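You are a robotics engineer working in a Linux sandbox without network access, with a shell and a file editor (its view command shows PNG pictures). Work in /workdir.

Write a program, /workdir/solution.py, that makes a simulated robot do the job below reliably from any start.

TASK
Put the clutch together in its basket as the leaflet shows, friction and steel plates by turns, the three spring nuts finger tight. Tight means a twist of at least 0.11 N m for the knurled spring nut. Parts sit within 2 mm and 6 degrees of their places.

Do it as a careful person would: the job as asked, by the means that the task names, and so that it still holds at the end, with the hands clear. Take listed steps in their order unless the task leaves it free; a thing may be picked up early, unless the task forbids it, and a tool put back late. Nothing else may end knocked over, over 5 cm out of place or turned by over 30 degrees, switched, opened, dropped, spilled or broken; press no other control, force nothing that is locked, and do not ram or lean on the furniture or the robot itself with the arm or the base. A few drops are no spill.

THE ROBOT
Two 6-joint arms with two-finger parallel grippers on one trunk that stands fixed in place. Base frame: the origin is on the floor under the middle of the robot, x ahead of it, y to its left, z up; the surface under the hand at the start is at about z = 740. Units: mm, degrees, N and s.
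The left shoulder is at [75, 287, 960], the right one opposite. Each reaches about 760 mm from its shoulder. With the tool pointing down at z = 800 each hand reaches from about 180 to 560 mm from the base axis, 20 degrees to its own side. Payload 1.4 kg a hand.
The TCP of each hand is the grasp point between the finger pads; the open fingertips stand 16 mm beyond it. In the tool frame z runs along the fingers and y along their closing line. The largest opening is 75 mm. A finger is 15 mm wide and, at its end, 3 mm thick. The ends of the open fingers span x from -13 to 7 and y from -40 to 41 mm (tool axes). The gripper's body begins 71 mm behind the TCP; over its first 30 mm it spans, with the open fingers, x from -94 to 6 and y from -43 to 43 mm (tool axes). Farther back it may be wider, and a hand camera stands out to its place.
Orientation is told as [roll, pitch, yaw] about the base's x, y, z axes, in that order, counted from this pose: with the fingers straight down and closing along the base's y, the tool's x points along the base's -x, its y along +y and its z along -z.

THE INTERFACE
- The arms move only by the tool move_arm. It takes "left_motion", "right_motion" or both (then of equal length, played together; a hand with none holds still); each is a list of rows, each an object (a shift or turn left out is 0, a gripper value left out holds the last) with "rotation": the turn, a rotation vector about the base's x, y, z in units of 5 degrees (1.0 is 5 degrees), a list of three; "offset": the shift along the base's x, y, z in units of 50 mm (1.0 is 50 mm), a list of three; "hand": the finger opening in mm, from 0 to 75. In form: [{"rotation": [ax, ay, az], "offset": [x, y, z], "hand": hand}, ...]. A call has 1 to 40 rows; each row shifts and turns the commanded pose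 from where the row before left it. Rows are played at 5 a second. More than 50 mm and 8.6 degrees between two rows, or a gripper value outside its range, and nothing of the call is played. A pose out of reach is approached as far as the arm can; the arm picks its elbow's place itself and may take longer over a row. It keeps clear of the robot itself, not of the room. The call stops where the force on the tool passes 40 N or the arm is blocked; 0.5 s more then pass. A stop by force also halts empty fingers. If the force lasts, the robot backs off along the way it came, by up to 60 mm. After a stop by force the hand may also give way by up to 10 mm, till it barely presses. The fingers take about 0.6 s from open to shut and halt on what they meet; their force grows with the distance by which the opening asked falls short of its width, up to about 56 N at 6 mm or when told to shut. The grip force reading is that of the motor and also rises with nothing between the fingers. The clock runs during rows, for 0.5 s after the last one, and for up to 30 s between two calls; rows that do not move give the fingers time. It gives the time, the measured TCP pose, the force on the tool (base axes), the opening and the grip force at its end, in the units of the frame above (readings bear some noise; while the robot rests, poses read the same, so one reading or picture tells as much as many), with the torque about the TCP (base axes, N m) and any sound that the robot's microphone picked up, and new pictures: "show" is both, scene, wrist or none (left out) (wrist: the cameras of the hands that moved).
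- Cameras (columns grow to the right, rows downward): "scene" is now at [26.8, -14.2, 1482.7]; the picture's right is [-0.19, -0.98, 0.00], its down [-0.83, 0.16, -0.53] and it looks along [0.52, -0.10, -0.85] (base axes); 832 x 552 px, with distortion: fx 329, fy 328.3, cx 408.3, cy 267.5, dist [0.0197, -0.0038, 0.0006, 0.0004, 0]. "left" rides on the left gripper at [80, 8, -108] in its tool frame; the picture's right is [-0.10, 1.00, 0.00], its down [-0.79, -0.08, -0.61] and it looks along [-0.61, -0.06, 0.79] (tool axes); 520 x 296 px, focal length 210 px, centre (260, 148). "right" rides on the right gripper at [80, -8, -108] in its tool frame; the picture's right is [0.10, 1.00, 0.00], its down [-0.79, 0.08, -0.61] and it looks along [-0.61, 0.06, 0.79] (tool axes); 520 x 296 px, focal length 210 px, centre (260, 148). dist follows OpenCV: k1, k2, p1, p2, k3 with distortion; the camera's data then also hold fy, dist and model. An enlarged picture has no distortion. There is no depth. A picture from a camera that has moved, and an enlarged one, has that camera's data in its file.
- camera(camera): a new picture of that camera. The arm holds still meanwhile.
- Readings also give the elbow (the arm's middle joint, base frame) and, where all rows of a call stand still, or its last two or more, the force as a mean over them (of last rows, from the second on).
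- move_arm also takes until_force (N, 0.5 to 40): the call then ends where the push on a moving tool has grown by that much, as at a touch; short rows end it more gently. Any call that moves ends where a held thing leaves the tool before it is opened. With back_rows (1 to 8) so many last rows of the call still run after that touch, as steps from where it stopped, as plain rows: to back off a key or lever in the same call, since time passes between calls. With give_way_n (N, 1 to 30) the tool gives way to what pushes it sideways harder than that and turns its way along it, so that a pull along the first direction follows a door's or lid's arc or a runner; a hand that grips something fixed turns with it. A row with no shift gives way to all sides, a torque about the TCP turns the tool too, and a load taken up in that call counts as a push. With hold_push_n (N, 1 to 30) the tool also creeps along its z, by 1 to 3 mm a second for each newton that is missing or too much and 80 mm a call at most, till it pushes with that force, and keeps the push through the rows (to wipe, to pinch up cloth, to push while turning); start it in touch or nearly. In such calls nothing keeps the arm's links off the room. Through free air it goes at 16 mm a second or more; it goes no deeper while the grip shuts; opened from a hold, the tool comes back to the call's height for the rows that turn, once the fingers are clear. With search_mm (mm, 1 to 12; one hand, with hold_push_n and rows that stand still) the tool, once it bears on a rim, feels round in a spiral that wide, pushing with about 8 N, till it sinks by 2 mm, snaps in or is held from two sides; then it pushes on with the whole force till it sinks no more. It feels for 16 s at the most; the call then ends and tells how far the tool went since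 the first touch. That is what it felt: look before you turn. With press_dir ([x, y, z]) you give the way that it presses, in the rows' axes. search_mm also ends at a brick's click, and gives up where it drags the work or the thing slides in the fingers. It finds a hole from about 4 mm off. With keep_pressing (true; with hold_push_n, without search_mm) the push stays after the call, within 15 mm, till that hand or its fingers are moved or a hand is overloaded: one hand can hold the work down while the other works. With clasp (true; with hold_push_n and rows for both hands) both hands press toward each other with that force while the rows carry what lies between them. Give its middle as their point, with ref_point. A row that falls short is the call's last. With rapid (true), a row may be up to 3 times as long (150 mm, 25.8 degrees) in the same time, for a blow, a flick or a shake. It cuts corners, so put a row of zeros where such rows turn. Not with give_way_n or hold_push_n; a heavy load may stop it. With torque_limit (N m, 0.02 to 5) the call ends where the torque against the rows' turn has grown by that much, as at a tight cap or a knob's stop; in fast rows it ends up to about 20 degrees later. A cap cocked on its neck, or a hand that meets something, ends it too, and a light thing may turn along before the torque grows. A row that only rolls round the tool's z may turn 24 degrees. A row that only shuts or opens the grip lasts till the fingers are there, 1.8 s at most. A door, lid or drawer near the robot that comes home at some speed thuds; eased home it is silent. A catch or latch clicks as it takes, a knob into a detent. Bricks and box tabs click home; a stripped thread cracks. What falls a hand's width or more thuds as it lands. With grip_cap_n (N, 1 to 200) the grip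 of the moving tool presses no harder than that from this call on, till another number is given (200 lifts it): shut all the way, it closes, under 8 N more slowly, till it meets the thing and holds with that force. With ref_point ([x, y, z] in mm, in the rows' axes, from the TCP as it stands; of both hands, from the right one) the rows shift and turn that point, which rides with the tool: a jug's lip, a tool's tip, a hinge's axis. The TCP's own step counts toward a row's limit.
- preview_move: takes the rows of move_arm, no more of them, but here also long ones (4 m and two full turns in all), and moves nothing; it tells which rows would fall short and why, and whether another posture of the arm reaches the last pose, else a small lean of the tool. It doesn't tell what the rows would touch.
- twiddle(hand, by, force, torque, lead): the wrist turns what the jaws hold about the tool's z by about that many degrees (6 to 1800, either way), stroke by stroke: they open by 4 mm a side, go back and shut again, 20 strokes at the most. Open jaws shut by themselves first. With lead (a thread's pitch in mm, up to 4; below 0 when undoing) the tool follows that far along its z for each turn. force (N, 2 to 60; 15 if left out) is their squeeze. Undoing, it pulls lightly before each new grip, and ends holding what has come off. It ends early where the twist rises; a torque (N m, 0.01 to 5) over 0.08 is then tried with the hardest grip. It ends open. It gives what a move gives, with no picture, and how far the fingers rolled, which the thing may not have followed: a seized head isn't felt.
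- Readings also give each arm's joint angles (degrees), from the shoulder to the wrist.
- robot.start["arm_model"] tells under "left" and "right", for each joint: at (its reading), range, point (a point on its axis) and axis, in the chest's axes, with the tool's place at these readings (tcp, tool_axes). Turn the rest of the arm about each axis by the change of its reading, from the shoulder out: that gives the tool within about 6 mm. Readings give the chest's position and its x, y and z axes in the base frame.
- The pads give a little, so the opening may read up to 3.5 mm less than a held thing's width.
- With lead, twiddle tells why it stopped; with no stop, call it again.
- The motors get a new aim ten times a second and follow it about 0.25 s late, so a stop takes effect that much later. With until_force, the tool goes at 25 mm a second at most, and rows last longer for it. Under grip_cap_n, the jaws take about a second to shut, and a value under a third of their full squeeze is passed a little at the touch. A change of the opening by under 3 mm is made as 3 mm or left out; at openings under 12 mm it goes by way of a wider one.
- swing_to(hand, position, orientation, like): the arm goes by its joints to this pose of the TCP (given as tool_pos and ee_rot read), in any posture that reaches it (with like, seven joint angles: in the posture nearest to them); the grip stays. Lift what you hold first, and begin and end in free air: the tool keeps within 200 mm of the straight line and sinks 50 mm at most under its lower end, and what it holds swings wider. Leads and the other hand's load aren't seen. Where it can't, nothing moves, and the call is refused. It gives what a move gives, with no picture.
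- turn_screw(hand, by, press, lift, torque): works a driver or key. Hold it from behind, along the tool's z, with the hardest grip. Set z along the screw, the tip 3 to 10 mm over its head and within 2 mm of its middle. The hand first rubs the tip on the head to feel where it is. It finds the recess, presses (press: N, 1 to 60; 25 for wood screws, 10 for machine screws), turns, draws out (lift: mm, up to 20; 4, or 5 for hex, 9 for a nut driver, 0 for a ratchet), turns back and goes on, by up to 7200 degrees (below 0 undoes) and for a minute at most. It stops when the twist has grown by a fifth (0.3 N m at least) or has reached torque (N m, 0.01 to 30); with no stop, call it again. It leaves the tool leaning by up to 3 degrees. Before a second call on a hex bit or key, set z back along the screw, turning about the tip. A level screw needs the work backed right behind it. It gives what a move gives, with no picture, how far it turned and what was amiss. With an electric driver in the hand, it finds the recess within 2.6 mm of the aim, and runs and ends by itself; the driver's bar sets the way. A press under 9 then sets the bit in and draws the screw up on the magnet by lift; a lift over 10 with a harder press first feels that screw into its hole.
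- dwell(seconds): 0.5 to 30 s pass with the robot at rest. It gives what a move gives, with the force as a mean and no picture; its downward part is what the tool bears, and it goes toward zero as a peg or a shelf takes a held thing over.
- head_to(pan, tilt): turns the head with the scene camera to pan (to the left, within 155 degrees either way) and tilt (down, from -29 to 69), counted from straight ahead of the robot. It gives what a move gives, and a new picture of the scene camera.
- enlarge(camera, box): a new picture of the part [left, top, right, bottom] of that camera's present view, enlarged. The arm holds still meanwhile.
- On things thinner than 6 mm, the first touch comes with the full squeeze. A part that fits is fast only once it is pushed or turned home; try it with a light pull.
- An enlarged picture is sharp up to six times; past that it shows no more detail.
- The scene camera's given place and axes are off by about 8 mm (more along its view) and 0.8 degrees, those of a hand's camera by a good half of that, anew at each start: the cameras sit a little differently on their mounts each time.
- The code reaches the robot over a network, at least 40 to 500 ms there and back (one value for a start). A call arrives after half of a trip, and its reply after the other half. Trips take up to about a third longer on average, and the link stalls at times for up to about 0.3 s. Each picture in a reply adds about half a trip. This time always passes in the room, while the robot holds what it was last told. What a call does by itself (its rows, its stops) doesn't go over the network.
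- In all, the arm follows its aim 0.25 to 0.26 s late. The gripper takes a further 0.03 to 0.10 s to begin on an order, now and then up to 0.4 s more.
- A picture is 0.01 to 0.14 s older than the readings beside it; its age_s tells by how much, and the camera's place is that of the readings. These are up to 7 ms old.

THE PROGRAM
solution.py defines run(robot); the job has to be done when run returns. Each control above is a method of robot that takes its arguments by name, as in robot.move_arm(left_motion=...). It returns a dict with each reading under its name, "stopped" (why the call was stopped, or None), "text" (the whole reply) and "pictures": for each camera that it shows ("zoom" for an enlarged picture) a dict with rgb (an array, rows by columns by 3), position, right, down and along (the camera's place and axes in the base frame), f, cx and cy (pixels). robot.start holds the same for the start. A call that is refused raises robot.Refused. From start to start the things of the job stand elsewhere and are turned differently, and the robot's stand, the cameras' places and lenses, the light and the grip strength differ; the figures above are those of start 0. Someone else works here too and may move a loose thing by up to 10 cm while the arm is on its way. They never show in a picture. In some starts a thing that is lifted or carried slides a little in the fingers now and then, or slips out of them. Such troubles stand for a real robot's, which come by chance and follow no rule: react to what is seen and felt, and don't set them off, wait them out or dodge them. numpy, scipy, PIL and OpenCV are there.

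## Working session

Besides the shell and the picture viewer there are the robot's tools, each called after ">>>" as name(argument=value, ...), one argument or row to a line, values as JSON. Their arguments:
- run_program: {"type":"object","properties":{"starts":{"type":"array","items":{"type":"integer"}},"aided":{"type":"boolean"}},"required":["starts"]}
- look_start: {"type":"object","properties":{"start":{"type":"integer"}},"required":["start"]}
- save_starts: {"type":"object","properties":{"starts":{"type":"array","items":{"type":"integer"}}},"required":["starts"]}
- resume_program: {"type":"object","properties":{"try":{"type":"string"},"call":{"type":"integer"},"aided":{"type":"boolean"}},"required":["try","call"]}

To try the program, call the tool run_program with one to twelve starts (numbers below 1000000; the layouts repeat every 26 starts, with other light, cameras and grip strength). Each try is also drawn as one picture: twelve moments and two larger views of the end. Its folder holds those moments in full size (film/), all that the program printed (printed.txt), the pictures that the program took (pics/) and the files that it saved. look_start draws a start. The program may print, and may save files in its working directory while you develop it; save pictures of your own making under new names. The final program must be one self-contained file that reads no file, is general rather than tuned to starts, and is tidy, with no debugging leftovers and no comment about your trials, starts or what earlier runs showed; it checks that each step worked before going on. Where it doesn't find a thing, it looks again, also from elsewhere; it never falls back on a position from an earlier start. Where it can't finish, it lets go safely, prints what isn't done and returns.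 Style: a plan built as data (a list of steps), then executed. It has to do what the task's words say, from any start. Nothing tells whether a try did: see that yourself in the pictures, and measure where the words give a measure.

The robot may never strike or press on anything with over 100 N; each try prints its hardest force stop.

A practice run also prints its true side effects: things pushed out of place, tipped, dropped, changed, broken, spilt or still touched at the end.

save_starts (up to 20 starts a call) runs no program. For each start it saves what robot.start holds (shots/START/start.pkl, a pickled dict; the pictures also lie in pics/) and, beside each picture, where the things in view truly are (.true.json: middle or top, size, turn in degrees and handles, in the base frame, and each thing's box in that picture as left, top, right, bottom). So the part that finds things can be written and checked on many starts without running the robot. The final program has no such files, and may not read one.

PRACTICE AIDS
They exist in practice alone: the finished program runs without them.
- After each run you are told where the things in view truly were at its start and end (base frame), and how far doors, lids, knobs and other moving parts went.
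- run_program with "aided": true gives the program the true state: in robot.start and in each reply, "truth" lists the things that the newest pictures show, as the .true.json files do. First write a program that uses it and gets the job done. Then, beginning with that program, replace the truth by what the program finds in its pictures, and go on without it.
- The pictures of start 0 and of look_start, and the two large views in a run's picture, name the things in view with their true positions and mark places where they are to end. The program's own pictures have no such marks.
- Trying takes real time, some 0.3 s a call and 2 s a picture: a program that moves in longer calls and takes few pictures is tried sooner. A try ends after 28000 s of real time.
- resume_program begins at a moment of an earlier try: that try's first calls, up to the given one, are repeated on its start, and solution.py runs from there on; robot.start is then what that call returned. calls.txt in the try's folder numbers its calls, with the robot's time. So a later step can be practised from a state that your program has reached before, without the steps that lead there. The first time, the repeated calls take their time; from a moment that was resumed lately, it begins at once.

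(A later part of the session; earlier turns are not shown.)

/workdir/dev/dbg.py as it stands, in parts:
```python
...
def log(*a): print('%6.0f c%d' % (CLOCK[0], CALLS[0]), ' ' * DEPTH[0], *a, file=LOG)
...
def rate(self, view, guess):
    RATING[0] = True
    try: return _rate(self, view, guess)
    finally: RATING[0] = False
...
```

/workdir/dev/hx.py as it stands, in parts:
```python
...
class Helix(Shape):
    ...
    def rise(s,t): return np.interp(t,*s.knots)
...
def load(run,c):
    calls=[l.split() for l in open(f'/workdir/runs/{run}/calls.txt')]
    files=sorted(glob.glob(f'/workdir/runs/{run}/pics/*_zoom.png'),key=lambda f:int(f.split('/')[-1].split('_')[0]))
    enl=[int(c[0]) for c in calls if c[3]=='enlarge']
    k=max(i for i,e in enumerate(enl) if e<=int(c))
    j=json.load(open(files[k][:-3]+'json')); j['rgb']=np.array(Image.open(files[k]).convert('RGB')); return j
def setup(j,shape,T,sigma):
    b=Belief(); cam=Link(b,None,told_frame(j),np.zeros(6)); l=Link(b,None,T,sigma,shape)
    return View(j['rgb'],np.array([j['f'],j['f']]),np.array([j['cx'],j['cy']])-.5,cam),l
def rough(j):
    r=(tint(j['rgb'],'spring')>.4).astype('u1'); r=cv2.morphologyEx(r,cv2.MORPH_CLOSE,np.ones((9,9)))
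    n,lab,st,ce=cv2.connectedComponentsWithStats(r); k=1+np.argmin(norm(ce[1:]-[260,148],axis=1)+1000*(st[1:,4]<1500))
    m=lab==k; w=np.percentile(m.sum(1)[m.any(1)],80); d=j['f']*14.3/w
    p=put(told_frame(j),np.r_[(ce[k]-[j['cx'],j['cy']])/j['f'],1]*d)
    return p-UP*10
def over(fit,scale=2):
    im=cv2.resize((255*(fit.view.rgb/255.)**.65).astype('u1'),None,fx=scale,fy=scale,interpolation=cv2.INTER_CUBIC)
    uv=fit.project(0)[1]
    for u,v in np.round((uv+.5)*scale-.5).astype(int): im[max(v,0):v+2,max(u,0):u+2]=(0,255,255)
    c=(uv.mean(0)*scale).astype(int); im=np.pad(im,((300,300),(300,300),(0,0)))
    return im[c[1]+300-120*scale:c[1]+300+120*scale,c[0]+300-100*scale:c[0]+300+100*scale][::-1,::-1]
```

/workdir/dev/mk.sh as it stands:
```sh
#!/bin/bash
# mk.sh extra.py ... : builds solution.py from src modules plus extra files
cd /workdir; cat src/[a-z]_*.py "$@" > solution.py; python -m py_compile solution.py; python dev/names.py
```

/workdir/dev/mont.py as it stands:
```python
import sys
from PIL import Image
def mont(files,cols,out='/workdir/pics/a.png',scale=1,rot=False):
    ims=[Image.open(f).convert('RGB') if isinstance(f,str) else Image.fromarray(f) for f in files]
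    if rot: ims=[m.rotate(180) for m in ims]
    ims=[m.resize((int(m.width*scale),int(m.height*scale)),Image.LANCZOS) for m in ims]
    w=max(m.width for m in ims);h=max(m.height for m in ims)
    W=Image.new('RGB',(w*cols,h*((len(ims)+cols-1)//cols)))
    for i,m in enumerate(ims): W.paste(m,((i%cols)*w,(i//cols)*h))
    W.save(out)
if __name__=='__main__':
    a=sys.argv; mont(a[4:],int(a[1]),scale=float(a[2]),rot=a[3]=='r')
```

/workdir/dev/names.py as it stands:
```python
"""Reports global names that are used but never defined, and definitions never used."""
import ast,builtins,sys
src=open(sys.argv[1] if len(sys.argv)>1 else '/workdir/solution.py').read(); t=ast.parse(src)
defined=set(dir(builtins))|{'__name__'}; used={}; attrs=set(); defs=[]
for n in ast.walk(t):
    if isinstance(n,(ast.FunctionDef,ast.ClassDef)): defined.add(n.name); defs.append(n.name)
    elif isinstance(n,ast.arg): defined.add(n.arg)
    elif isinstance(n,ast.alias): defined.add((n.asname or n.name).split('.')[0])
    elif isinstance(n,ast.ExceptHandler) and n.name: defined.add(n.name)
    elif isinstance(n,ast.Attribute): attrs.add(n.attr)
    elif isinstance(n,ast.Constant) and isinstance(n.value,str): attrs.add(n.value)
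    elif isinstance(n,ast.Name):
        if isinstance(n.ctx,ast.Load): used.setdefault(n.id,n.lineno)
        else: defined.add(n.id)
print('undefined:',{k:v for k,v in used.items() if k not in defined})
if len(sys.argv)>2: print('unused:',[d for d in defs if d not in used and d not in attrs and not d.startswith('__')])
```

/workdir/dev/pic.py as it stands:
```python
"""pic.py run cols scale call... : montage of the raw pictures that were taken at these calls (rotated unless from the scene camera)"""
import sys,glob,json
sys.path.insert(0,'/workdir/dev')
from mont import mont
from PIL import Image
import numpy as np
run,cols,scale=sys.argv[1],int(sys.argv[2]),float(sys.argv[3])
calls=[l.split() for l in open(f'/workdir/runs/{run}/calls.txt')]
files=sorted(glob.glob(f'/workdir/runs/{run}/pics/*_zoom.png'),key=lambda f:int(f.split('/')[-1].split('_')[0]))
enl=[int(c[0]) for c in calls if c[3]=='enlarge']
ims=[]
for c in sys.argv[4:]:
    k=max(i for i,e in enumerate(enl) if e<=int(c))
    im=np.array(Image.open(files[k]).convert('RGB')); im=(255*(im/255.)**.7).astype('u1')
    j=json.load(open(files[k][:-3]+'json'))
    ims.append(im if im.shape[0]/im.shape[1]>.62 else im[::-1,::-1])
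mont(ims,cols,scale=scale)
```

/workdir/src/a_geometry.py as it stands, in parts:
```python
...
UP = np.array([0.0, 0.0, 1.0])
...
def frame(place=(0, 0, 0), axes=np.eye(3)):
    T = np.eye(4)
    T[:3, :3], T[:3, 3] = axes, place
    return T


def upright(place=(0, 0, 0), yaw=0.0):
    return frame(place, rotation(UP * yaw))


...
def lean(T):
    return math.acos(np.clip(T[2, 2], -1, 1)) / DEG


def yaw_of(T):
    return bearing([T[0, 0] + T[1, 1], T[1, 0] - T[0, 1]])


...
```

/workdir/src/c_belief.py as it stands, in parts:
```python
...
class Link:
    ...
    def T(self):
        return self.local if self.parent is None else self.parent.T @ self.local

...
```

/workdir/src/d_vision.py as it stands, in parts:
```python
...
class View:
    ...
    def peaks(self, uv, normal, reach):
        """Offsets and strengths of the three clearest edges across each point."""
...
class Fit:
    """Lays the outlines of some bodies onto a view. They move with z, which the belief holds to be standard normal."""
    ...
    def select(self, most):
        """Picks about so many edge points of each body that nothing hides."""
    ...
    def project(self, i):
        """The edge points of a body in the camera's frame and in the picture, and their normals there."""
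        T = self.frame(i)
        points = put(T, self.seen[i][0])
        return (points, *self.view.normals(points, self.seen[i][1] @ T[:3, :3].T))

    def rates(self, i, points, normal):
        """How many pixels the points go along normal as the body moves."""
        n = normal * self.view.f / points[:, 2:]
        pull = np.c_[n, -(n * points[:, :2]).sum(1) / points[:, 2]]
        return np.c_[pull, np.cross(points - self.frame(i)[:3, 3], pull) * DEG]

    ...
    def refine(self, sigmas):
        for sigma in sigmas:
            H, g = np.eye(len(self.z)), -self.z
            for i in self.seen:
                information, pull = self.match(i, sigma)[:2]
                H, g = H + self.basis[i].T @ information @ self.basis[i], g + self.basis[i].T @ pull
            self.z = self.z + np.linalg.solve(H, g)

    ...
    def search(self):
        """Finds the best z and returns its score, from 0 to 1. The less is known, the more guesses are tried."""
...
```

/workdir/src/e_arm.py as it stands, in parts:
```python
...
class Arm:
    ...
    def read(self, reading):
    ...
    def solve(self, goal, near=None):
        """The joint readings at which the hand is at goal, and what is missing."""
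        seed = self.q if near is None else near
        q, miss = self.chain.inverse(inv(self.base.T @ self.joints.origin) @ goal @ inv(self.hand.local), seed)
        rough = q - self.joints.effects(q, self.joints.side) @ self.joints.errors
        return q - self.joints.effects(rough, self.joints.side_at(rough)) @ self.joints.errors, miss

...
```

View /workdir/pics/a.png

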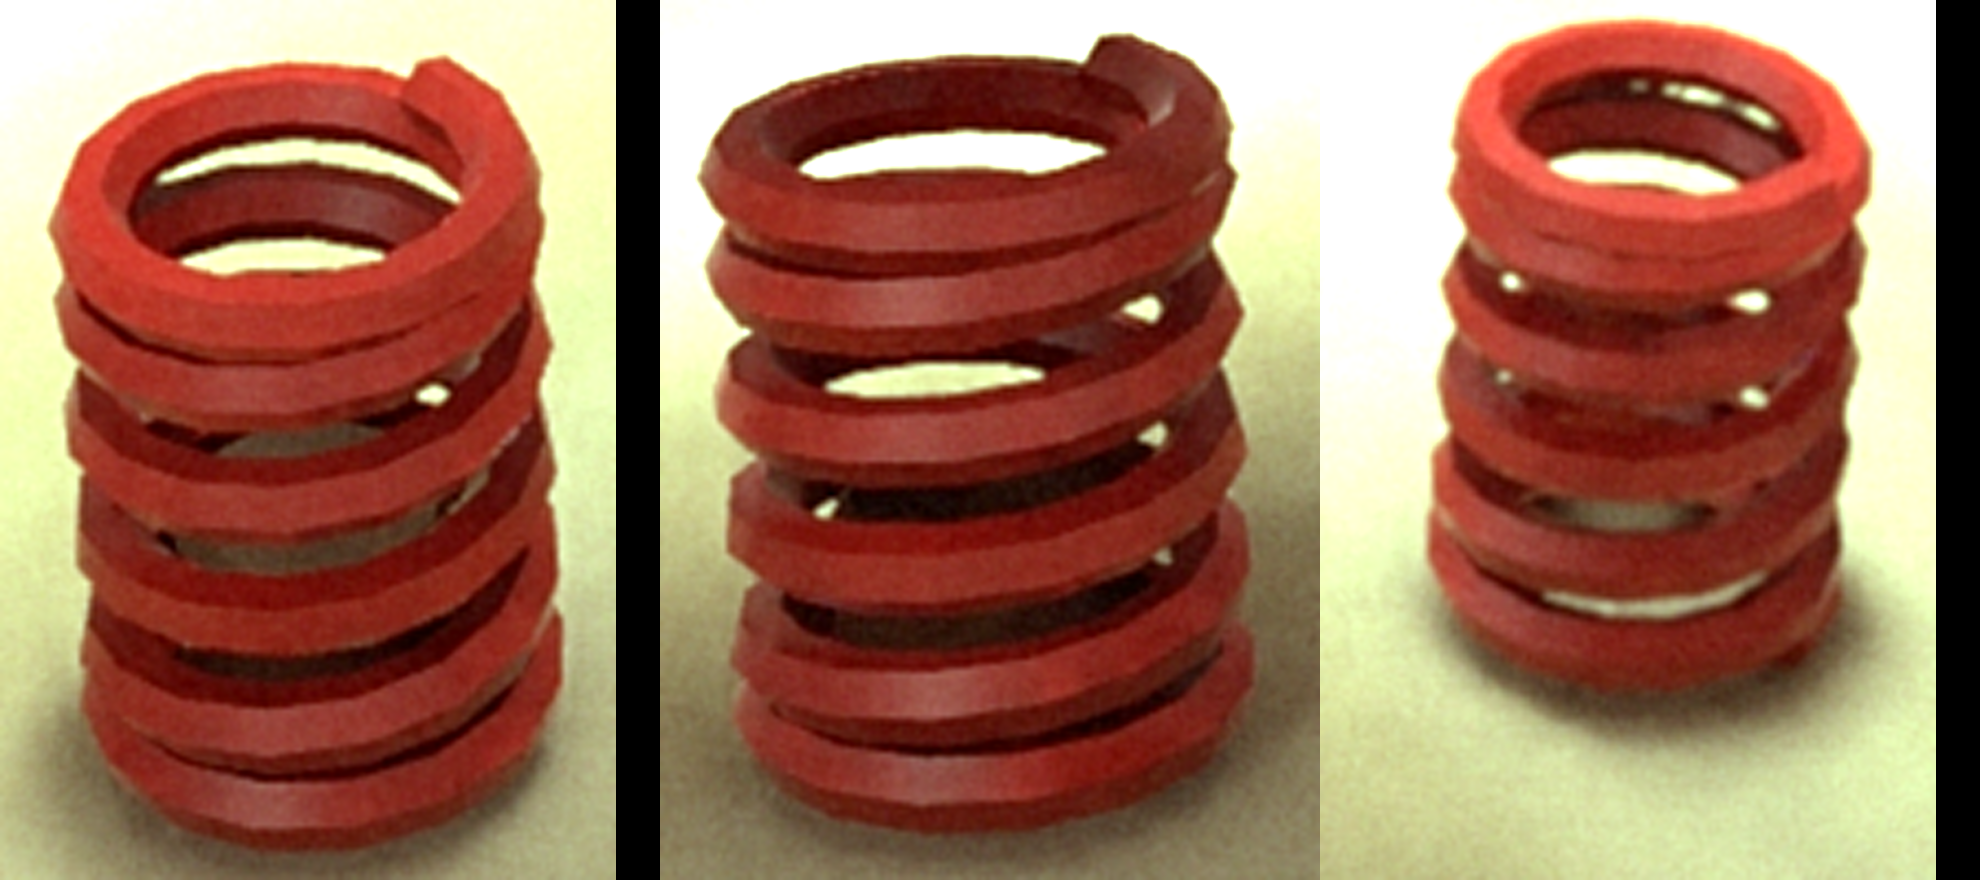

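```bash
cd /workdir && cat > dev/hx4.py <<'E'
exec(open('/workdir/dev/hx.py').read())
import re
D=[]
for run in ('025_start2','025_start9','025_start12','025_start3'):
    on=False;n=0
    for l in open(f'/workdir/runs/{run}/log.txt'):
        if 'take Move' in l: on='spring' in l and re.search(r'spring\(\S+ \S+ 7[45]',l) is not None; n=0
        if 'grip (0' in l: on=False
        if on and ' fit ' in l and n in(0,1,3):
            c=int(l.split()[1][1:]); j=load(run,c)
            if j['f']>900:
                try: p=rough(j)
                except Exception: continue
                res=[]
                for yaw in range(0,360,60):
                    v,k=setup(j,Helix(6.3,1.15,6,1,1.2,1.2),upright(p,yaw),[4,4,4,3,3,25]); f=Fit(v,[k]); f.search(); res.append((f.score,yaw,f))
                s,yaw,f=max(res,key=lambda r:r[0]); T=f.view.camera.T@f.frame(0)
                if s>.45: D.append((run,c,T))
                print(run[4:],c,'%.2f %.0f'%(s,yaw_of(T)),end='; ')
        if on and ' fit ' in l: n+=1
pickle.dump(D,open('/workdir/dev/hx4.pkl','wb')); print(len(D))
E
time python dev/hx4.py
```

```text
start2 251 0.59 -96; start2 253 0.54 -99; start2 258 0.52 -102; start2 361 0.53 -78; start2 363 0.52 -95; start2 369 0.53 -77; start2 422 0.50 -90; start2 424 0.53 -91; start2 428 0.51 -93; start2 494 0.56 -75; start2 496 0.56 -76; start2 503 0.53 -74; start2 538 0.54 22; start2 540 0.55 18; start2 544 0.50 18; start2 625 0.56 76; start2 627 0.47 74; start2 631 0.54 66; start9 378 0.53 -171; start9 384 0.23 111; start9 393 0.57 155; start9 395 0.57 157; start9 443 0.18 71; start9 445 0.18 123; start9 450 0.23 -8; start9 478 0.59 -86; start9 480 0.54 -85; start9 484 0.55 -89; start9 585 0.56 166; start9 587 0.61 159; start9 592 0.54 160; start9 646 0.58 -73; start9 648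 0.56 -69; start9 654 0.58 -77; start12 394 0.54 42; start12 396 0.54 36; start12 406 0.54 33; start12 453 0.52 -172; start12 455 0.49 -162; start12 462 0.48 -155; start12 506 0.54 -112; start12 506 0.54 -112; start12 513 0.48 -114; start12 549 0.52 -102; start12 551 0.51 -115; start12 561 0.51 -115; start12 576 0.54 -109; start12 578 0.53 -101; start12 583 0.51 -110; start12 646 0.45 -64; start12 647 0.44 -123; start12 649 0.45 -73; start12 651 0.11 -59; start12 653 0.11 -55; start12 663 0.11 10; start12 676 0.11 6; start12 678 0.11 -104; start12 688 0.12 -55; start3 305 0.60 70; start3 307 0.54 76; start3 346 0.55 30; start3 348 0.58 24; start3 353 0.56 28; start3 376 0.47 -135; start3 378 0.49 -134; start3 383 0.50 -125; 54
real	0m52.302s
user	0m51.989s
sys	0m0.300s
```

```bash
cd /workdir && cat > dev/hx5.py <<'E'
exec(open('/workdir/dev/hx.py').read())
D=[(run,c,load(run,c),T) for run,c,T in pickle.load(open('/workdir/dev/hx4.pkl','rb'))]
KN=np.array([0,.25,.5,.75,1,1.25,1.5,2])
class H2(Helix):
    def __init__(s,x):
        s.x=x; s.R,s.w,s.turns,s.height=x[0],x[1],6,20; s.knots=(np.r_[KN,6-KN[::-1]],np.r_[x[2:],20-x[2:][::-1]])
    def tparam(s,P,eye):
        # the turn parameter of outline points
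        t=(np.arctan2(P[:,1],P[:,0])/(2*np.pi)%1)[:,None]+np.arange(6)
        return t[np.arange(len(t)),np.abs(P[:,2:]-s.rise(t)).argmin(1)]
x=np.r_[6.3,1.15,np.interp(KN,[0,1,3],[1.2,2.4,10])]
for it in range(7):
    sh=H2(x); A=np.zeros((len(x),)*2); b=np.zeros(len(x)); sc=[]; N=[]; F=[]
    for run,c,j,T in D:
        v,l=setup(j,sh,T,[4,4,4,3,3,20]); f=Fit(v,[l]); f.select(400); f.refine((2,1.5)); f.select(400); f.refine((1.5,1.2,1)); sc.append(f.rate()); F.append(f)
        N.append((run,c,j,v.camera.T@f.frame(0)))
        pts,uv,n=f.project(0); off,st=v.peaks(uv,n,4); w=st/(st+3)*np.exp(-off**2/2/1.3**2); k=np.arange(len(w)),w.argmax(1); w,off=w[k],off[k]
        J=f.rates(0,pts,n); P=f.seen[0][0]; t=sh.tparam(P,None); cen=np.c_[sh.R*np.cos(2*np.pi*t),sh.R*np.sin(2*np.pi*t),sh.rise(t)]
        dP=[cen*[1,1,0]/sh.R,(P-cen)/sh.w]+[np.outer(H2(x+np.eye(len(x))[i]).rise(t)-sh.rise(t),UP) for i in range(2,len(x))]
        K=np.array([(J[:,:3]*(d@f.frame(0)[:3,:3].T)).sum(1) for d in dP]).T
        Hp=(J.T*w)@J+np.diag([0,0,0,.02,.02,.001]); Hk=(J.T*w)@K
        A+=(K.T*w)@K-Hk.T@inv(Hp)@Hk; b+=(K.T*w)@off-Hk.T@inv(Hp)@((J.T*w)@off)
    A[0,0]+=1e9; D=N
    x=x+1.5*np.linalg.solve(A+50*np.eye(len(x)),b); print('%.3f'%np.mean(sc),np.round(x,2))
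mont([over(f) for f in F[::7]],4)
print([round(lean(T),1) for *_,T in D])
E
time python dev/hx5.py
```

```text
0.537 [6.3  1.15 1.21 1.55 1.81 2.09 2.42 3.4  4.35 6.2 ]
0.538 [6.3  1.15 1.21 1.54 1.81 2.09 2.41 3.39 4.37 6.2 ]
0.538 [6.3  1.15 1.21 1.54 1.81 2.1  2.42 3.39 4.37 6.2 ]
0.538 [6.3  1.15 1.21 1.54 1.81 2.1  2.42 3.39 4.37 6.2 ]
0.538 [6.3  1.15 1.21 1.54 1.81 2.1  2.42 3.39 4.37 6.2 ]
0.537 [6.3  1.15 1.21 1.54 1.81 2.1  2.42 3.39 4.37 6.2 ]
0.537 [6.3  1.15 1.21 1.54 1.81 2.09 2.42 3.39 4.37 6.2 ]
[2.9, 3.1, 3.0, 5.7, 5.8, 5.4, 2.5, 2.8, 2.8, 2.0, 2.5, 2.2, 3.7, 4.1, 3.7, 1.7, 2.2, 1.9, 4.8, 4.3, 4.8, 4.2, 3.8, 4.2, 4.9, 5.2, 4.9, 5.0, 4.6, 5.2, 1.9, 1.6, 1.5, 2.1, 1.9, 2.0, 1.6, 1.6, 1.5, 1.9, 1.4, 1.3, 3.4, 3.4, 3.5, 0.8, 1.6, 1.2, 1.6, 1.3, 1.3, 1.4, 0.9, 1.1]
real	0m8.476s
user	0m8.103s
sys	0m0.338s
```

View /workdir/pics/a.png

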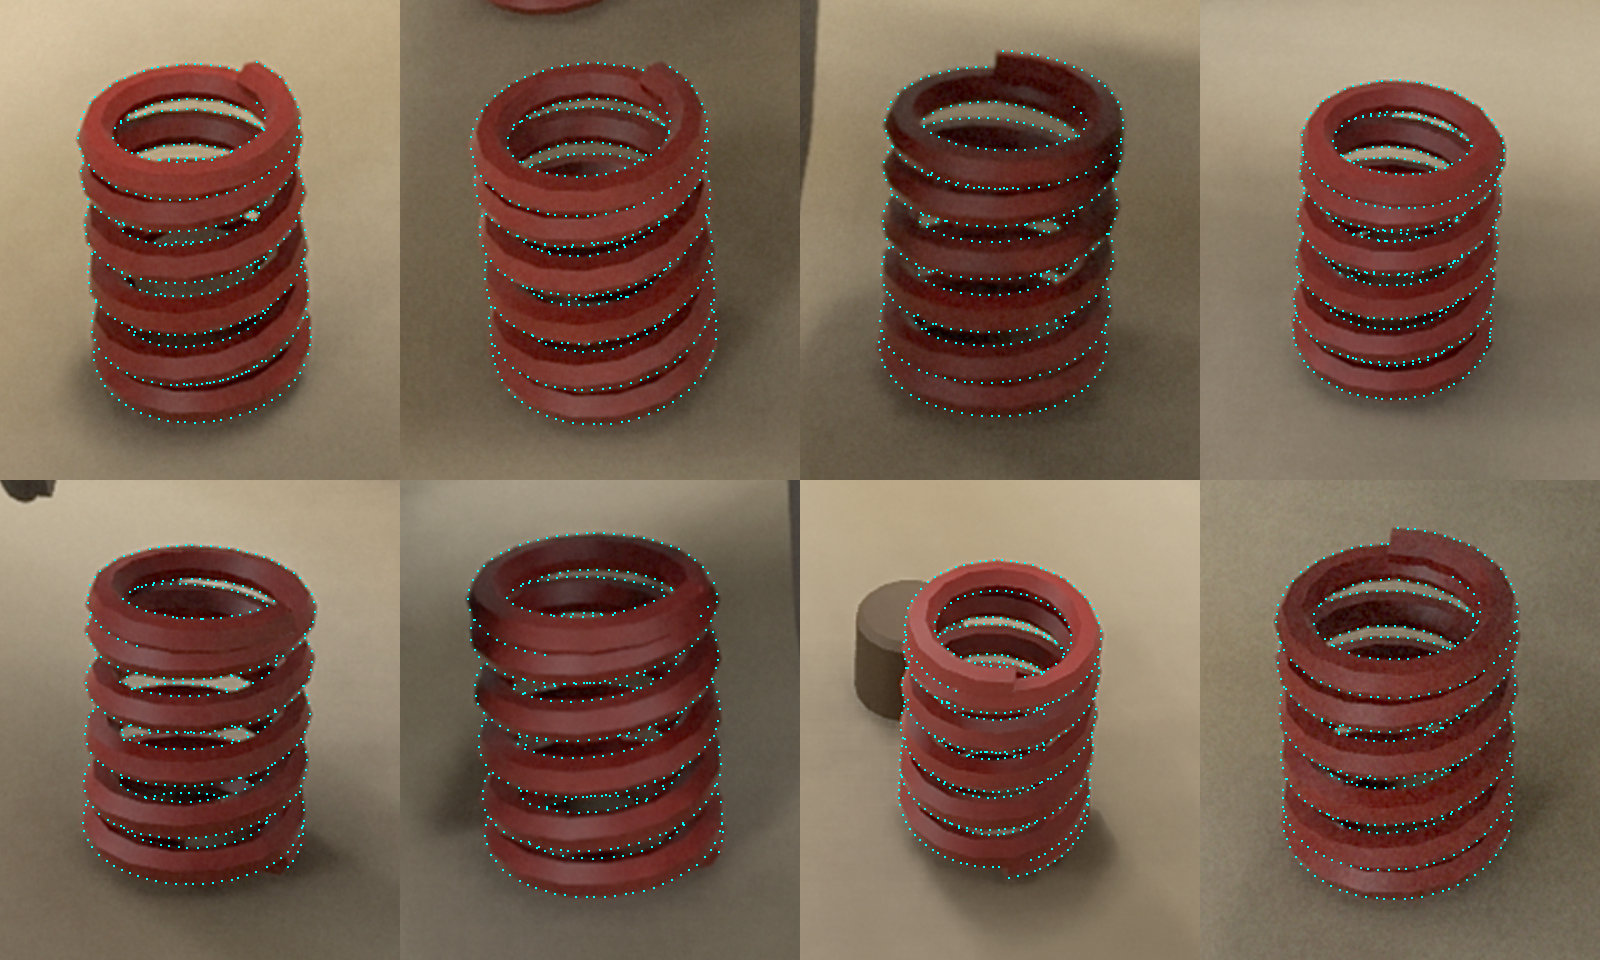

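```bash
cd /workdir && for s in 12 9 3; do echo "## $s"; awk '/===== put on spring 1/,/END/' runs/025_start$s/log.txt | cut -c1-135 | grep -E "=====|take M|!! (take|set_in)|LIES|aligned fingers|STOPPED" | sed 's/  */ /g' | tail -n 26; done
```

```text
## 12
 670 c451 ===== put on spring 2
 670 c451 take Move(0.7 spring(447.5 -42.4 748.2 | 0.0 lean 0.0) left tilt 28 open 27 gc 0.0)
 681 c460 aligned fingers [ 0.7 -0.7 -1.5 -1. 0.1 -0.2]
 686 c467 aligned fingers [-0.1 0.5 -1.2 -0.2 0.2 -0.1]
 735 c504 LIES [-0. 0.1 0.1 -0.1 -0.1 0. ] 0.68
 735 c504 ===== put on spring 3
 735 c504 take Move(1.4 spring(449.3 -211.0 748.3 | -0.0 lean 0.1) left tilt 41 open 27 gc 0.6)
 753 c522 aligned fingers [-1.5 2.1 -5.8 -1.1 -0.8 0.2]
 766 c538 aligned fingers [-2.4 3.1 -7.8 -0.7 -0.5 0. ]
 766 c538 !! take Mishap the left hand does not get to where it should
 777 c547 take Move(2.0 spring(447.8 -209.1 748.3 | -0.0 lean 0.0) left tilt 41 open 27 gc 0.6)
 800 c565 aligned fingers [-2.2 3.2 -8.2 -0.2 -1. 0.4]
 800 c565 !! take Mishap the left hand does not get to where it should
 811 c574 take Move(1.9 spring(448.7 -210.0 748.3 | -0.0 lean 0.0) right tilt 28 open 27 gc 0.0)
 823 c581 aligned fingers [ 0.5 -0.2 -0.2 -0.2 -0.1 0. ]
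 836 c597 aligned fingers [-0.3 0.5 1. -1.8 0.1 0.3]
 859 c623 !! set_in Mishap the right hand does not get to where it should
 883 c641 take Move(1.6 spring(353.0 -152.3 748.2 | -0.0 lean 0.0) right tilt 35 open 27 gc 0.2)
 888 c642 STOPPED stopped in row 2 (right hand): the arm was blocked (forearm on something outside); the commanded pose is now the 
 888 c642 !! take Mishap stopped in row 2 (right hand): the arm was blocked (forearm on something outside); the commanded pose is n
 890 c649 take Move(1.1 spring(354.3 -152.0 748.2 | 0.0 lean 0.1) right tilt 28 open 27 gc 0.0)
 908 c667 aligned fingers [-127. -320.3 171.5 -4.3 46.7 -64.5]
 908 c667 !! take Mishap the right hand does not get to where it should
 910 c674 take Move(1.5 spring(354.2 -152.1 748.2 | 0.0 lean 0.1) right tilt 28 open 27 gc 0.0)
 928 c692 aligned fingers [-126.9 -320.5 172. -4.3 46.8 -64.5]
 928 c692 !! take Mishap the right hand does not get to where it should
## 9
 578 c376 ===== put on spring 1
 578 c376 take Move(1.2 spring(555.5 -301.2 750.9 | -0.0 lean 0.1) right tilt 41 open 27 gc 0.6)
 586 c380 aligned fingers [-1.1 -0.4 -4.8 0. 0.6 -0. ]
 586 c380 !! take Mishap the spring is not seen where it was
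 596 c391 take Move(1.5 spring(563.2 -236.2 750.8 | 0.0 lean 0.0) right tilt 41 open 27 gc 0.6)
 607 c395 aligned fingers [-0.1 0.1 0. -0.2 -0. 0. ]
 609 c397 aligned fingers [-0.8 0. -0.8 -0.1 0.3 0.1]
 656 c441 take Move(4.6 spring(515.3 -215.5 750.8 | 0.0 lean 0.1) right tilt 35 open 27 gc 0.2)
 675 c448 aligned fingers [-0.2 -0.1 -0.6 1.1 0.4 0.9]
 678 c452 aligned fingers [ 0.8 0.6 -0.2 0.1 -0.8 -0. ]
 685 c457 !! set_in Mishap the spring has slid in the fingers
 709 c476 take Move(2.1 spring(511.2 -189.5 751.0 | 0.0 lean 0.1) right tilt 35 open 27 gc 0.2)
 722 c482 aligned fingers [-0. 0.4 -0.5 -0.6 0.3 -0. ]
 724 c484 aligned fingers [-0.4 0.3 0. -0.3 -0. -0.1]
 894 c565 !! set_in Mishap the spring does not go in
 916 c583 take Move(2.0 spring(496.6 -38.2 750.9 | 0.0 lean 0.0) right tilt 41 open 27 gc 0.6)
 932 c590 aligned fingers [0.5 0.2 1.6 0.1 0.4 0.4]
 942 c602 aligned fingers [-0.5 0.1 1.5 -0.6 -0.3 -0.2]
 966 c626 !! set_in Mishap the right hand does not get to where it should
 989 c644 take Move(2.6 spring(424.7 -193.6 750.9 | 0.0 lean 0.0) right tilt 35 open 27 gc 0.2)
 1006 c652 aligned fingers [-0.8 -1. 0.6 0.7 0.7 0.3]
 1009 c656 aligned fingers [ 0. -0.9 -0.2 0.7 -0.4 -0.2]
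 1164 c731 !! set_in Mishap the spring does not go in
## 3
 1226 c777 aligned fingers [-0.7 -0.7 0.8 0.7 -1. -0.3]
 1258 c797 LIES [-0.8 -0.6 4.5 0.4 -4.7 0. ] 0.84
 1258 c797 take Move(0.6 spring(501.4 -123.2 808.8 | 1.2 lean 5.1) right tilt 20 open 27 gc 0.1)
 1272 c811 aligned fingers [-0.5 0.1 1.9 0.5 -1.5 0. ]
 1287 c827 aligned fingers [-1.3 -0.6 1.4 0.3 -0.8 0.2]
 1401 c888 LIES [-0.7 -0.8 4.4 0.7 -4.6 -0. ] 0.88
 1401 c888 take Move(0.9 spring(501.5 -123.5 808.8 | 1.6 lean 4.7) right tilt 20 open 27 gc 0.1)
 1410 c895 aligned fingers [-0.6 -0.1 0.7 0.4 -0.7 -0.4]
 1418 c904 aligned fingers [-0.7 -0.4 0.6 0.7 -1.1 0.5]
 1455 c930 LIES [-1.1 -0.4 5. 0.4 -4.2 0. ] 0.89
 1455 c930 take Move(0.6 spring(501.1 -123.0 809.3 | 1.2 lean 4.3) right tilt 20 open 27 gc 0.1)
 1460 c934 aligned fingers [-0.7 -1.4 0.4 -0.2 -0.4 -0.3]
 1464 c939 aligned fingers [-1.6 -0.1 0.5 0.3 -0.7 0. ]
 1494 c957 LIES [-1. -0.6 5.1 1.4 -7.8 -0. ] 0.85
 1494 c957 take Move(0.6 spring(501.0 -122.8 809.3 | 1.3 lean 8.1) right tilt 20 open 27 gc 0.1)
 1504 c966 aligned fingers [-0.5 -0.2 1.7 -0.3 -1.1 0.1]
 1516 c979 aligned fingers [ 0.2 -0.1 0.5 0.4 -1.5 0.3]
 1553 c1005 LIES [-0.9 -0.8 3.8 0.8 -5.2 -0. ] 0.87
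 1553 c1005 take Move(0.6 spring(501.4 -123.2 808.1 | 1.6 lean 5.2) right tilt 20 open 27 gc 0.1)
 1562 c1012 aligned fingers [-0.7 -0.2 0.3 -0.4 0.1 -0. ]
 1572 c1024 aligned fingers [-0.4 -0. 1.5 0.2 -0.9 0.1]
 1605 c1045 LIES [-1.6 -0.4 5.9 1.7 -7.9 -0. ] 0.84
 1605 c1045 take Move(0.6 spring(500.7 -122.8 810.1 | 1.4 lean 8.2) right tilt 20 open 27 gc 0.1)
 1612 c1051 aligned fingers [-0.4 0. 1.5 -0.5 -0.2 0.1]
 1618 c1058 aligned fingers [-0.2 -0.1 0.4 -0.1 -1.2 -0. ]
 1646 c1074 LIES [-0.9 -0.3 4.1 1.1 -5.9 -0. ] 0.81
```

```bash
cd /workdir && awk '$2~/^c/ {c=substr($2,2)+0; if ((c>=504 && c<=538) || (c>=600 && c<=655)) print}' runs/025_start12/log.txt | cut -c1-140 | sed 's/  */ /g' | grep -vE "STOCK|best of"| awk 'NR<=11 || NR>=22' | head -60; python dev/pic.py 025_start12 4 .8 506 522 538 609 623 646 651 667
```

```text
 735 c504 fit 287 z 0.5 0.1s spring 0.68 n63 [-0. 0.4 0.4 -0.1 -0.1 -0. ]
 735 c504 inspect -> spring(553.5 14.8 807.0 | -0.9 lean 0.3)
 735 c504 LIES [-0. 0.1 0.1 -0.1 -0.1 0. ] 0.68
 735 c504 ===== put on spring 3
 735 c504 take Move(1.4 spring(449.3 -211.0 748.3 | -0.0 lean 0.1) left tilt 41 open 27 gc 0.6)
 740 c506 fit 288 z 1.3 0.0s spring 0.64 n69 [-0.3 0.8 1.9 -0.3 0. 0. ]
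 740 c506 fit 289 z 0.8 0.0s spring 0.66 n69 [-0.3 0.1 3.6 0. -0. 0. ]
 742 c508 fit 290 z 2.1 0.0s spring 0.61 n69 [-0.1 0.1 2.9 0. -0. -0.1]
 746 c513 fit 291 z 2.8 0.0s spring 0.58 n69 [ 0.6 1.1 3.6 0. 0. -0.1]
 749 c518 fit 292 z 1.8 0.0s spring 0.63 n69 [ 0.1 -0.3 2.5 0.1 -0. -0.1]
 753 c522 aligned fingers [-1.5 2.1 -5.8 -1.1 -0.8 0.2]
 842 c602 fit 316 z 1.4 0.1s basket 0.51 n64 [ 2.9 -2.1 0.8 0.3 0.4 0.1]
 843 c604 fit 317 z 1.1 0.0s spring 0.68 n43 [ 0. 0.1 0.8 0.2 -0.2 -0.3]
 843 c604 fit 318 z 0.8 0.1s basket 0.49 n70 [-0.6 -0.7 0.1 0.1 -0.1 0.2]
 847 c609 fit 319 z 1.2 0.0s spring 0.70 n43 [-0. 0.1 0.9 0.3 -0.1 -0.3]
 847 c609 fit 320 z 0.7 0.1s basket 0.55 n94 [ 0.5 -0.7 0.6 0.1 0.1 0.1]
 851 c614 fit 321 z 1.3 0.0s spring 0.70 n43 [ 0. 0.1 0.9 0.3 -0.1 -0.2]
 851 c614 fit 322 z 0.5 0.1s basket 0.56 n94 [ 0.2 -0.4 0.3 0.1 -0. -0.1]
 855 c619 fit 323 z 1.1 0.0s spring 0.71 n44 [ 0. 0.1 0.8 0.3 -0. -0.1]
 855 c619 fit 324 z 0.4 0.0s basket 0.54 n93 [ 0.3 -0.2 0.1 0. -0. 0. ]
 859 c623 aligned spring [-138.7 -127.3 25.4 -6.9 27.9 8.6]
 859 c623 !! set_in Mishap the right hand does not get to where it should
 859 c623 clear
 860 c624 lay_down right
 870 c630 feel [ 47.2 36.7 -2. 0.1 -10.1 0.7] (1.5, 0.0, 0.0, 14)
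 874 c631 let_go right fingers(0.0 0.0 748.2 | 0.0 lean 0.0)
 876 c633 grip (19.4,) 19.5 0.0
 878 c634 take_stock put on spring 3
 878 c634 survey right . [spring]
 878 c636 fit 325 z 1.4 0.0s spring 0.81 n61 [ 0.2 2.3 4.4 0. -0. -0. ]
 883 c637 survey None . .
 883 c639 fit 326 z 1.1 0.0s nut 0.66 n127 [ 1.9 -3.5 2.1 -0. -0. -0. ]
 883 c640 fit 327 z 1.0 0.0s nut 0.64 n130 [ 0.5 -3.3 2. -0.1 0. -0. ]
 883 c641 fit 328 z 4.5 0.1s nut 0.65 n136 [ 1.4 -6.4 -0.1 51.1 35.9 6. ]
 883 c641 take Move(1.6 spring(353.0 -152.3 748.2 | -0.0 lean 0.0) right tilt 35 open 27 gc 0.2)
 888 c642 STOPPED stopped in row 2 (right hand): the arm was blocked (forearm on something outside); the commanded pose is now the measu
 888 c642 !! take Mishap stopped in row 2 (right hand): the arm was blocked (forearm on something outside); the commanded pose is now th
 888 c642 clear
 889 c643 grip (32.9,) 33.0 0.0
 890 c644 take_stock put on spring 3
 890 c644 survey None . .
 890 c646 fit 329 z 0.6 0.1s spring 0.82 n69 [-0.7 1.6 -0.9 0.1 0. -0. ]
 890 c647 fit 330 z 1.2 0.0s nut 0.66 n127 [ 2.5 -3.7 2.2 0. -0. -0. ]
 890 c648 fit 331 z 0.7 0.0s nut 0.66 n130 [-0.2 -2.2 1.3 -0. 0. 0. ]
 890 c649 fit 332 z 4.4 0.1s nut 0.66 n135 [ 2.2 -5.4 0.3 51.3 36. 6.1]
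 890 c649 take Move(1.1 spring(354.3 -152.0 748.2 | 0.0 lean 0.1) right tilt 28 open 27 gc 0.0)
 895 c651 fit 333 z 2.6 0.1s spring 0.78 n69 [-4. 6.8 8.5 -0.9 -1.2 0.3]
 896 c653 fit 334 z 1.1 0.1s spring 0.78 n69 [-0.8 0.2 2.3 -0.3 -0.3 -0.1]
```

View /workdir/pics/a.png

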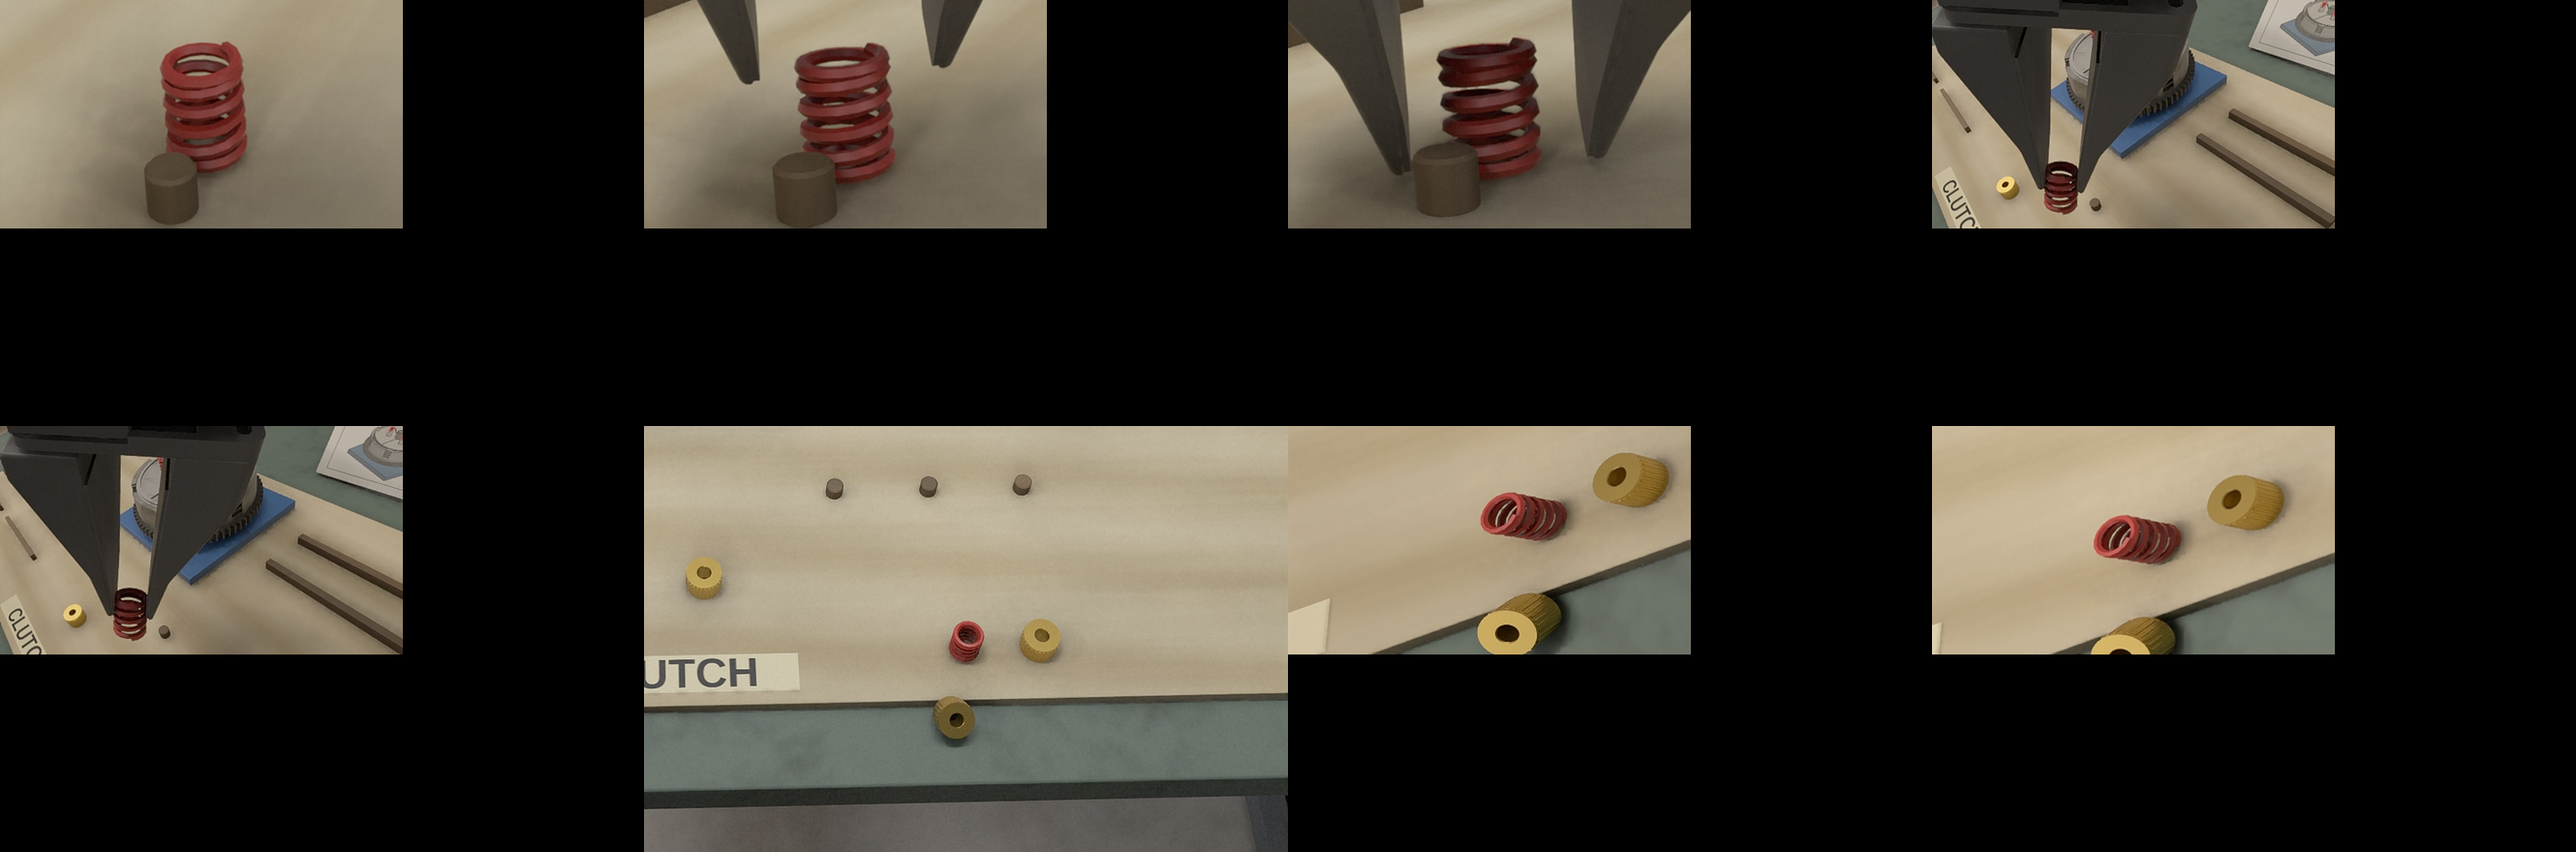

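View /workdir/runs/025_start12/film.png

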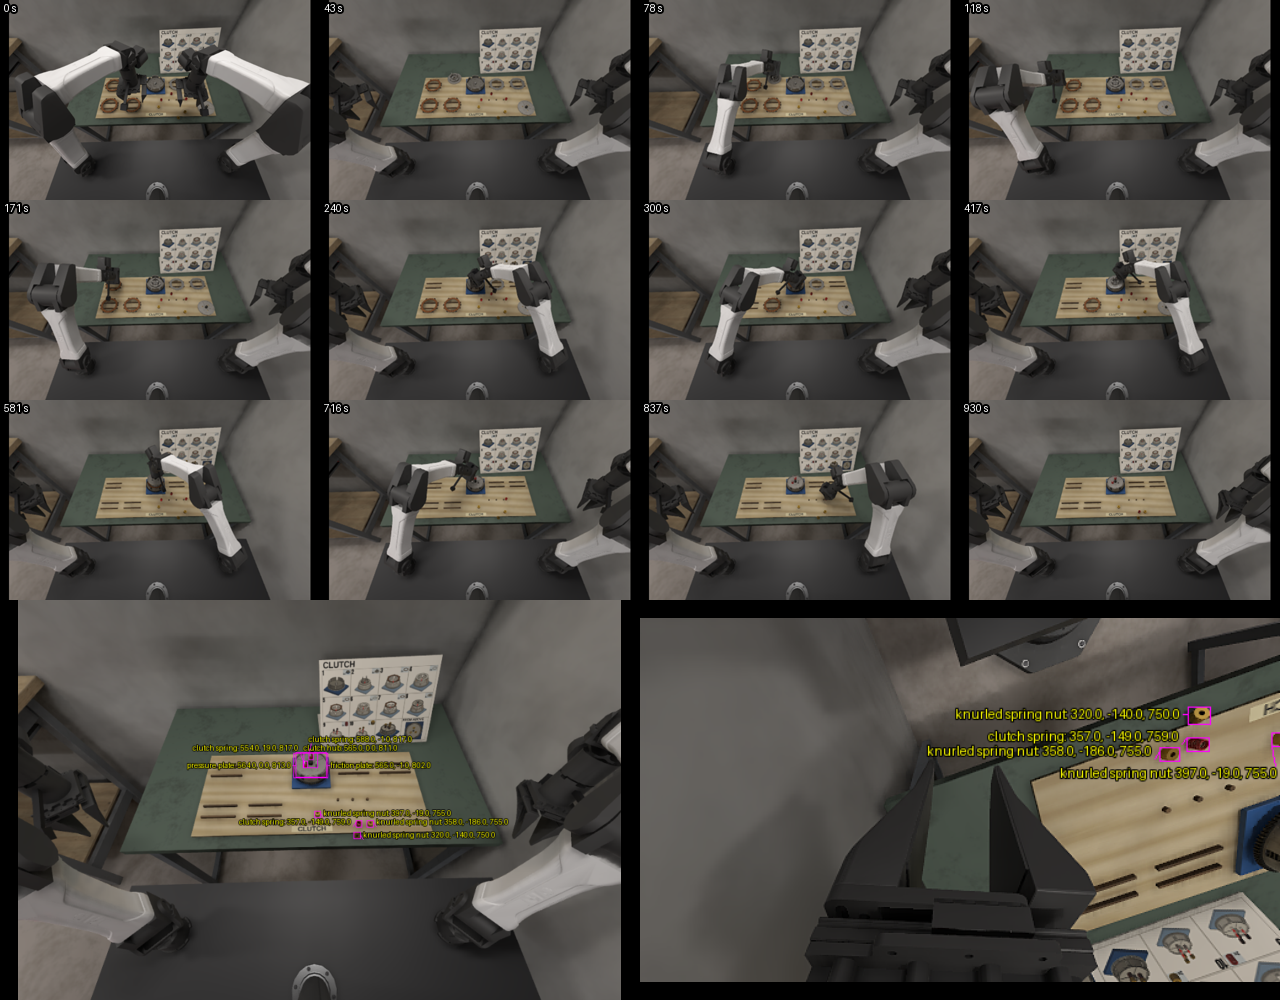

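```bash
cd /workdir && sed -n '596,604p' runs/025_start12/calls.txt; cat > dev/y2.py <<'E'
def run(robot):
    print(robot.start['text'][:1500])
    print(robot.start.get('arm_model', {}).get('right', {}).get('range'))
    r = robot.move_arm(right_motion=[{'offset': [0.2, 0, 0]}] * 2); print(r['text'][:900])
E
dev/mk.sh dev/y2.py
```

```text
596 834.6 s move_arm
597 835.5 s move_arm
598 836.7 s move_arm
599 838.4 s move_arm
600 838.5 s enlarge
601 841.5 s move_arm
602 841.9 s enlarge
603 843.0 s move_arm
604 843.1 s enlarge
undefined: {}
```

>>> resume_program(
  try="025_start12",
  call=601,
)

```text
start 12: the program ran to its end; ended at 843 s after 1 calls; force stops 0; side effects: cl spring2 is still touched; picture: runs/026_start12/film.png
truly, at the start (base frame, mm): clutch hub middle [646.0, 158.0, 775.0], turned -163.0 degrees; friction plate middle [580.0, 305.0, 760.0], turned -90.0 degrees; steel clutch plate middle [580.0, -155.0, 759.0], turned -90.0 degrees; friction plate middle [415.0, 305.0, 760.0], turned -90.0 degrees; steel clutch plate middle [580.0, -305.0, 759.0], turned -90.0 degrees; friction plate middle [415.0, 155.0, 760.0], turned -90.0 degrees; pressure plate middle [387.0, -327.0, 759.0], turned -18.0 degrees; clutch spring middle [448.0, -38.0, 759.0], turned -161.0 degrees; clutch spring middle [495.0, -110.0, 759.0], turned 45.0 degrees; clutch spring middle [451.0, -206.0, 759.0], turned -107.0 degrees; knurled spring nut middle [397.0, -19.0, 755.0], turned -134.0 degrees; knurled spring nut middle [321.0, -139.0, 751.0], turned 111.0 degrees; knurled spring nut middle [358.0, -186.0, 755.0], turned -73.0 degrees; clutch parts board middle [495.0, 0.0, 749.0], turned -90.0 degrees; clutch basket middle [565.0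, 0.0, 778.0], turned -90.0 degrees
truly, at the end (base frame, mm): clutch hub middle [565.0, 0.0, 811.0], turned 150.0 degrees; friction plate middle [565.0, -1.0, 791.0], turned -150.0 degrees; steel clutch plate middle [565.0, 0.0, 799.0], turned -30.0 degrees; friction plate middle [565.0, -1.0, 796.0], turned -150.0 degrees; steel clutch plate middle [564.0, 0.0, 793.0], turned -30.0 degrees; friction plate middle [565.0, -1.0, 802.0], turned -150.0 degrees; pressure plate middle [564.0, 0.0, 813.0], turned 30.0 degrees; clutch spring middle [553.0, 19.0, 817.0], turned -161.0 degrees; clutch spring middle [588.0, -1.0, 817.0], turned 61.0 degrees; clutch spring middle [437.0, -152.0, 873.0], turned -110.0 degrees; knurled spring nut middle [397.0, -19.0, 755.0], turned -134.0 degrees; knurled spring nut middle [320.0, -140.0, 750.0], turned 109.0 degrees; knurled spring nut middle [358.0, -186.0, 755.0], turned -73.0 degrees; clutch parts board middle [495.0, 0.0, 749.0], turned -90.0 degrees; clutch basket middle [565.0, 0.0, 778.0], turned -90.0 degrees; leaflet middle [803.0, -248.0, 873.0], turned -88.0 degrees
clock: 841.5
left_tool_pos: [260.5, 461.8, 989.4]
left_ee_rot: [0.6, 3.8, 36.3]
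left_contact_force: [0.6, 0.3, 1.0]
left_moment: [0.05, -0.06, 0.06]
left_width: 33.2
left_gripper_force: 0.0
left_joint angles: [-38.2, 9.9, 0.0, 92.5, 81.4, 90.8, -1.8]
left_elbow: [111.0, 340.2, 1220.0]
right_tool_pos: [440.8, -155.8, 892.9]
right_ee_rot: [16.9, 0.5, 49.7]
right_contact_force: [15.4, 4.1, 0.9]
right_moment: [0.08, -0.01, 0.08]
right_width: 13.9
right_gripper_force: 57.8
right_joint angles: [18.3, 53.1, 0.0, 49.4, 87.0, 75.9, -32.5]
right_elbow: [279.0, -228.0, 1118.9]
right hand out of reach, approached as far as the arm can: row 10 (row 10: joint 4 at its end (1 is at the shoulder); short by 22.0 mm and 5.0 degrees)
right joints allow a turn about the tool's z of: [10.0, -80.0]
chest position: [-0.1, 0.0, 960.1]
chest axes: [[1.0, 0.0, 0.0], [0.0, 1.0, 0.0], [0.0, 0.0, 1.0]]
head pan, tilt: [-1.6, 58.7]
[[-148.0, 173.0], [-88.0, 118.0], [0.0, 0.0], [2.0, 175.0], [-88.0, 88.0], [2.0, 178.0], [-118.0, 118.0]]
clock: 842.6
left_tool_pos: [260.5, 461.8, 989.4]
left_ee_rot: [0.6, 3.8, 36.3]
left_contact_force: [0.3, -0.4, 1.0]
left_moment: [0.06, -0.02, 0.06]
left_width: 33.2
left_gripper_force: 0.1
left_joint angles: [-38.2, 9.9, 0.0, 92.5, 81.4, 90.8, -1.8]
left_elbow: [111.0, 340.2, 1220.0]
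right_tool_pos: [440.7, -155.9, 892.7]
right_ee_rot: [17.0, 0.7, 49.6]
right_contact_force: [1.6, 0.6, -0.7]
right_moment: [0.06, -0.06, 0.0]
right_width: 13.9
right_gripper_force: 58.1
right_joint angles: [18.2, 53.2, 0.0, 49.2, 87.2, 75.9, -32.5]
right_elbow: [280.1, -228.0, 1118.0]
right hand out of reach, approached as far as the arm can: row 1 (row 1: joint 4 at its end (1 is at the shoulder); short by 9.0 mm and 0.0 degrees)
right joints allow a turn about the tool's z of: [10.0, -80.0]
chest position: [-0.1, 0.0, 960.1]
chest axes: [[1.0, 0.0, 0.0], [0.0, 1.0, 0.0], [0.0, 0.0, 1.0]]
head pan, tilt:
```

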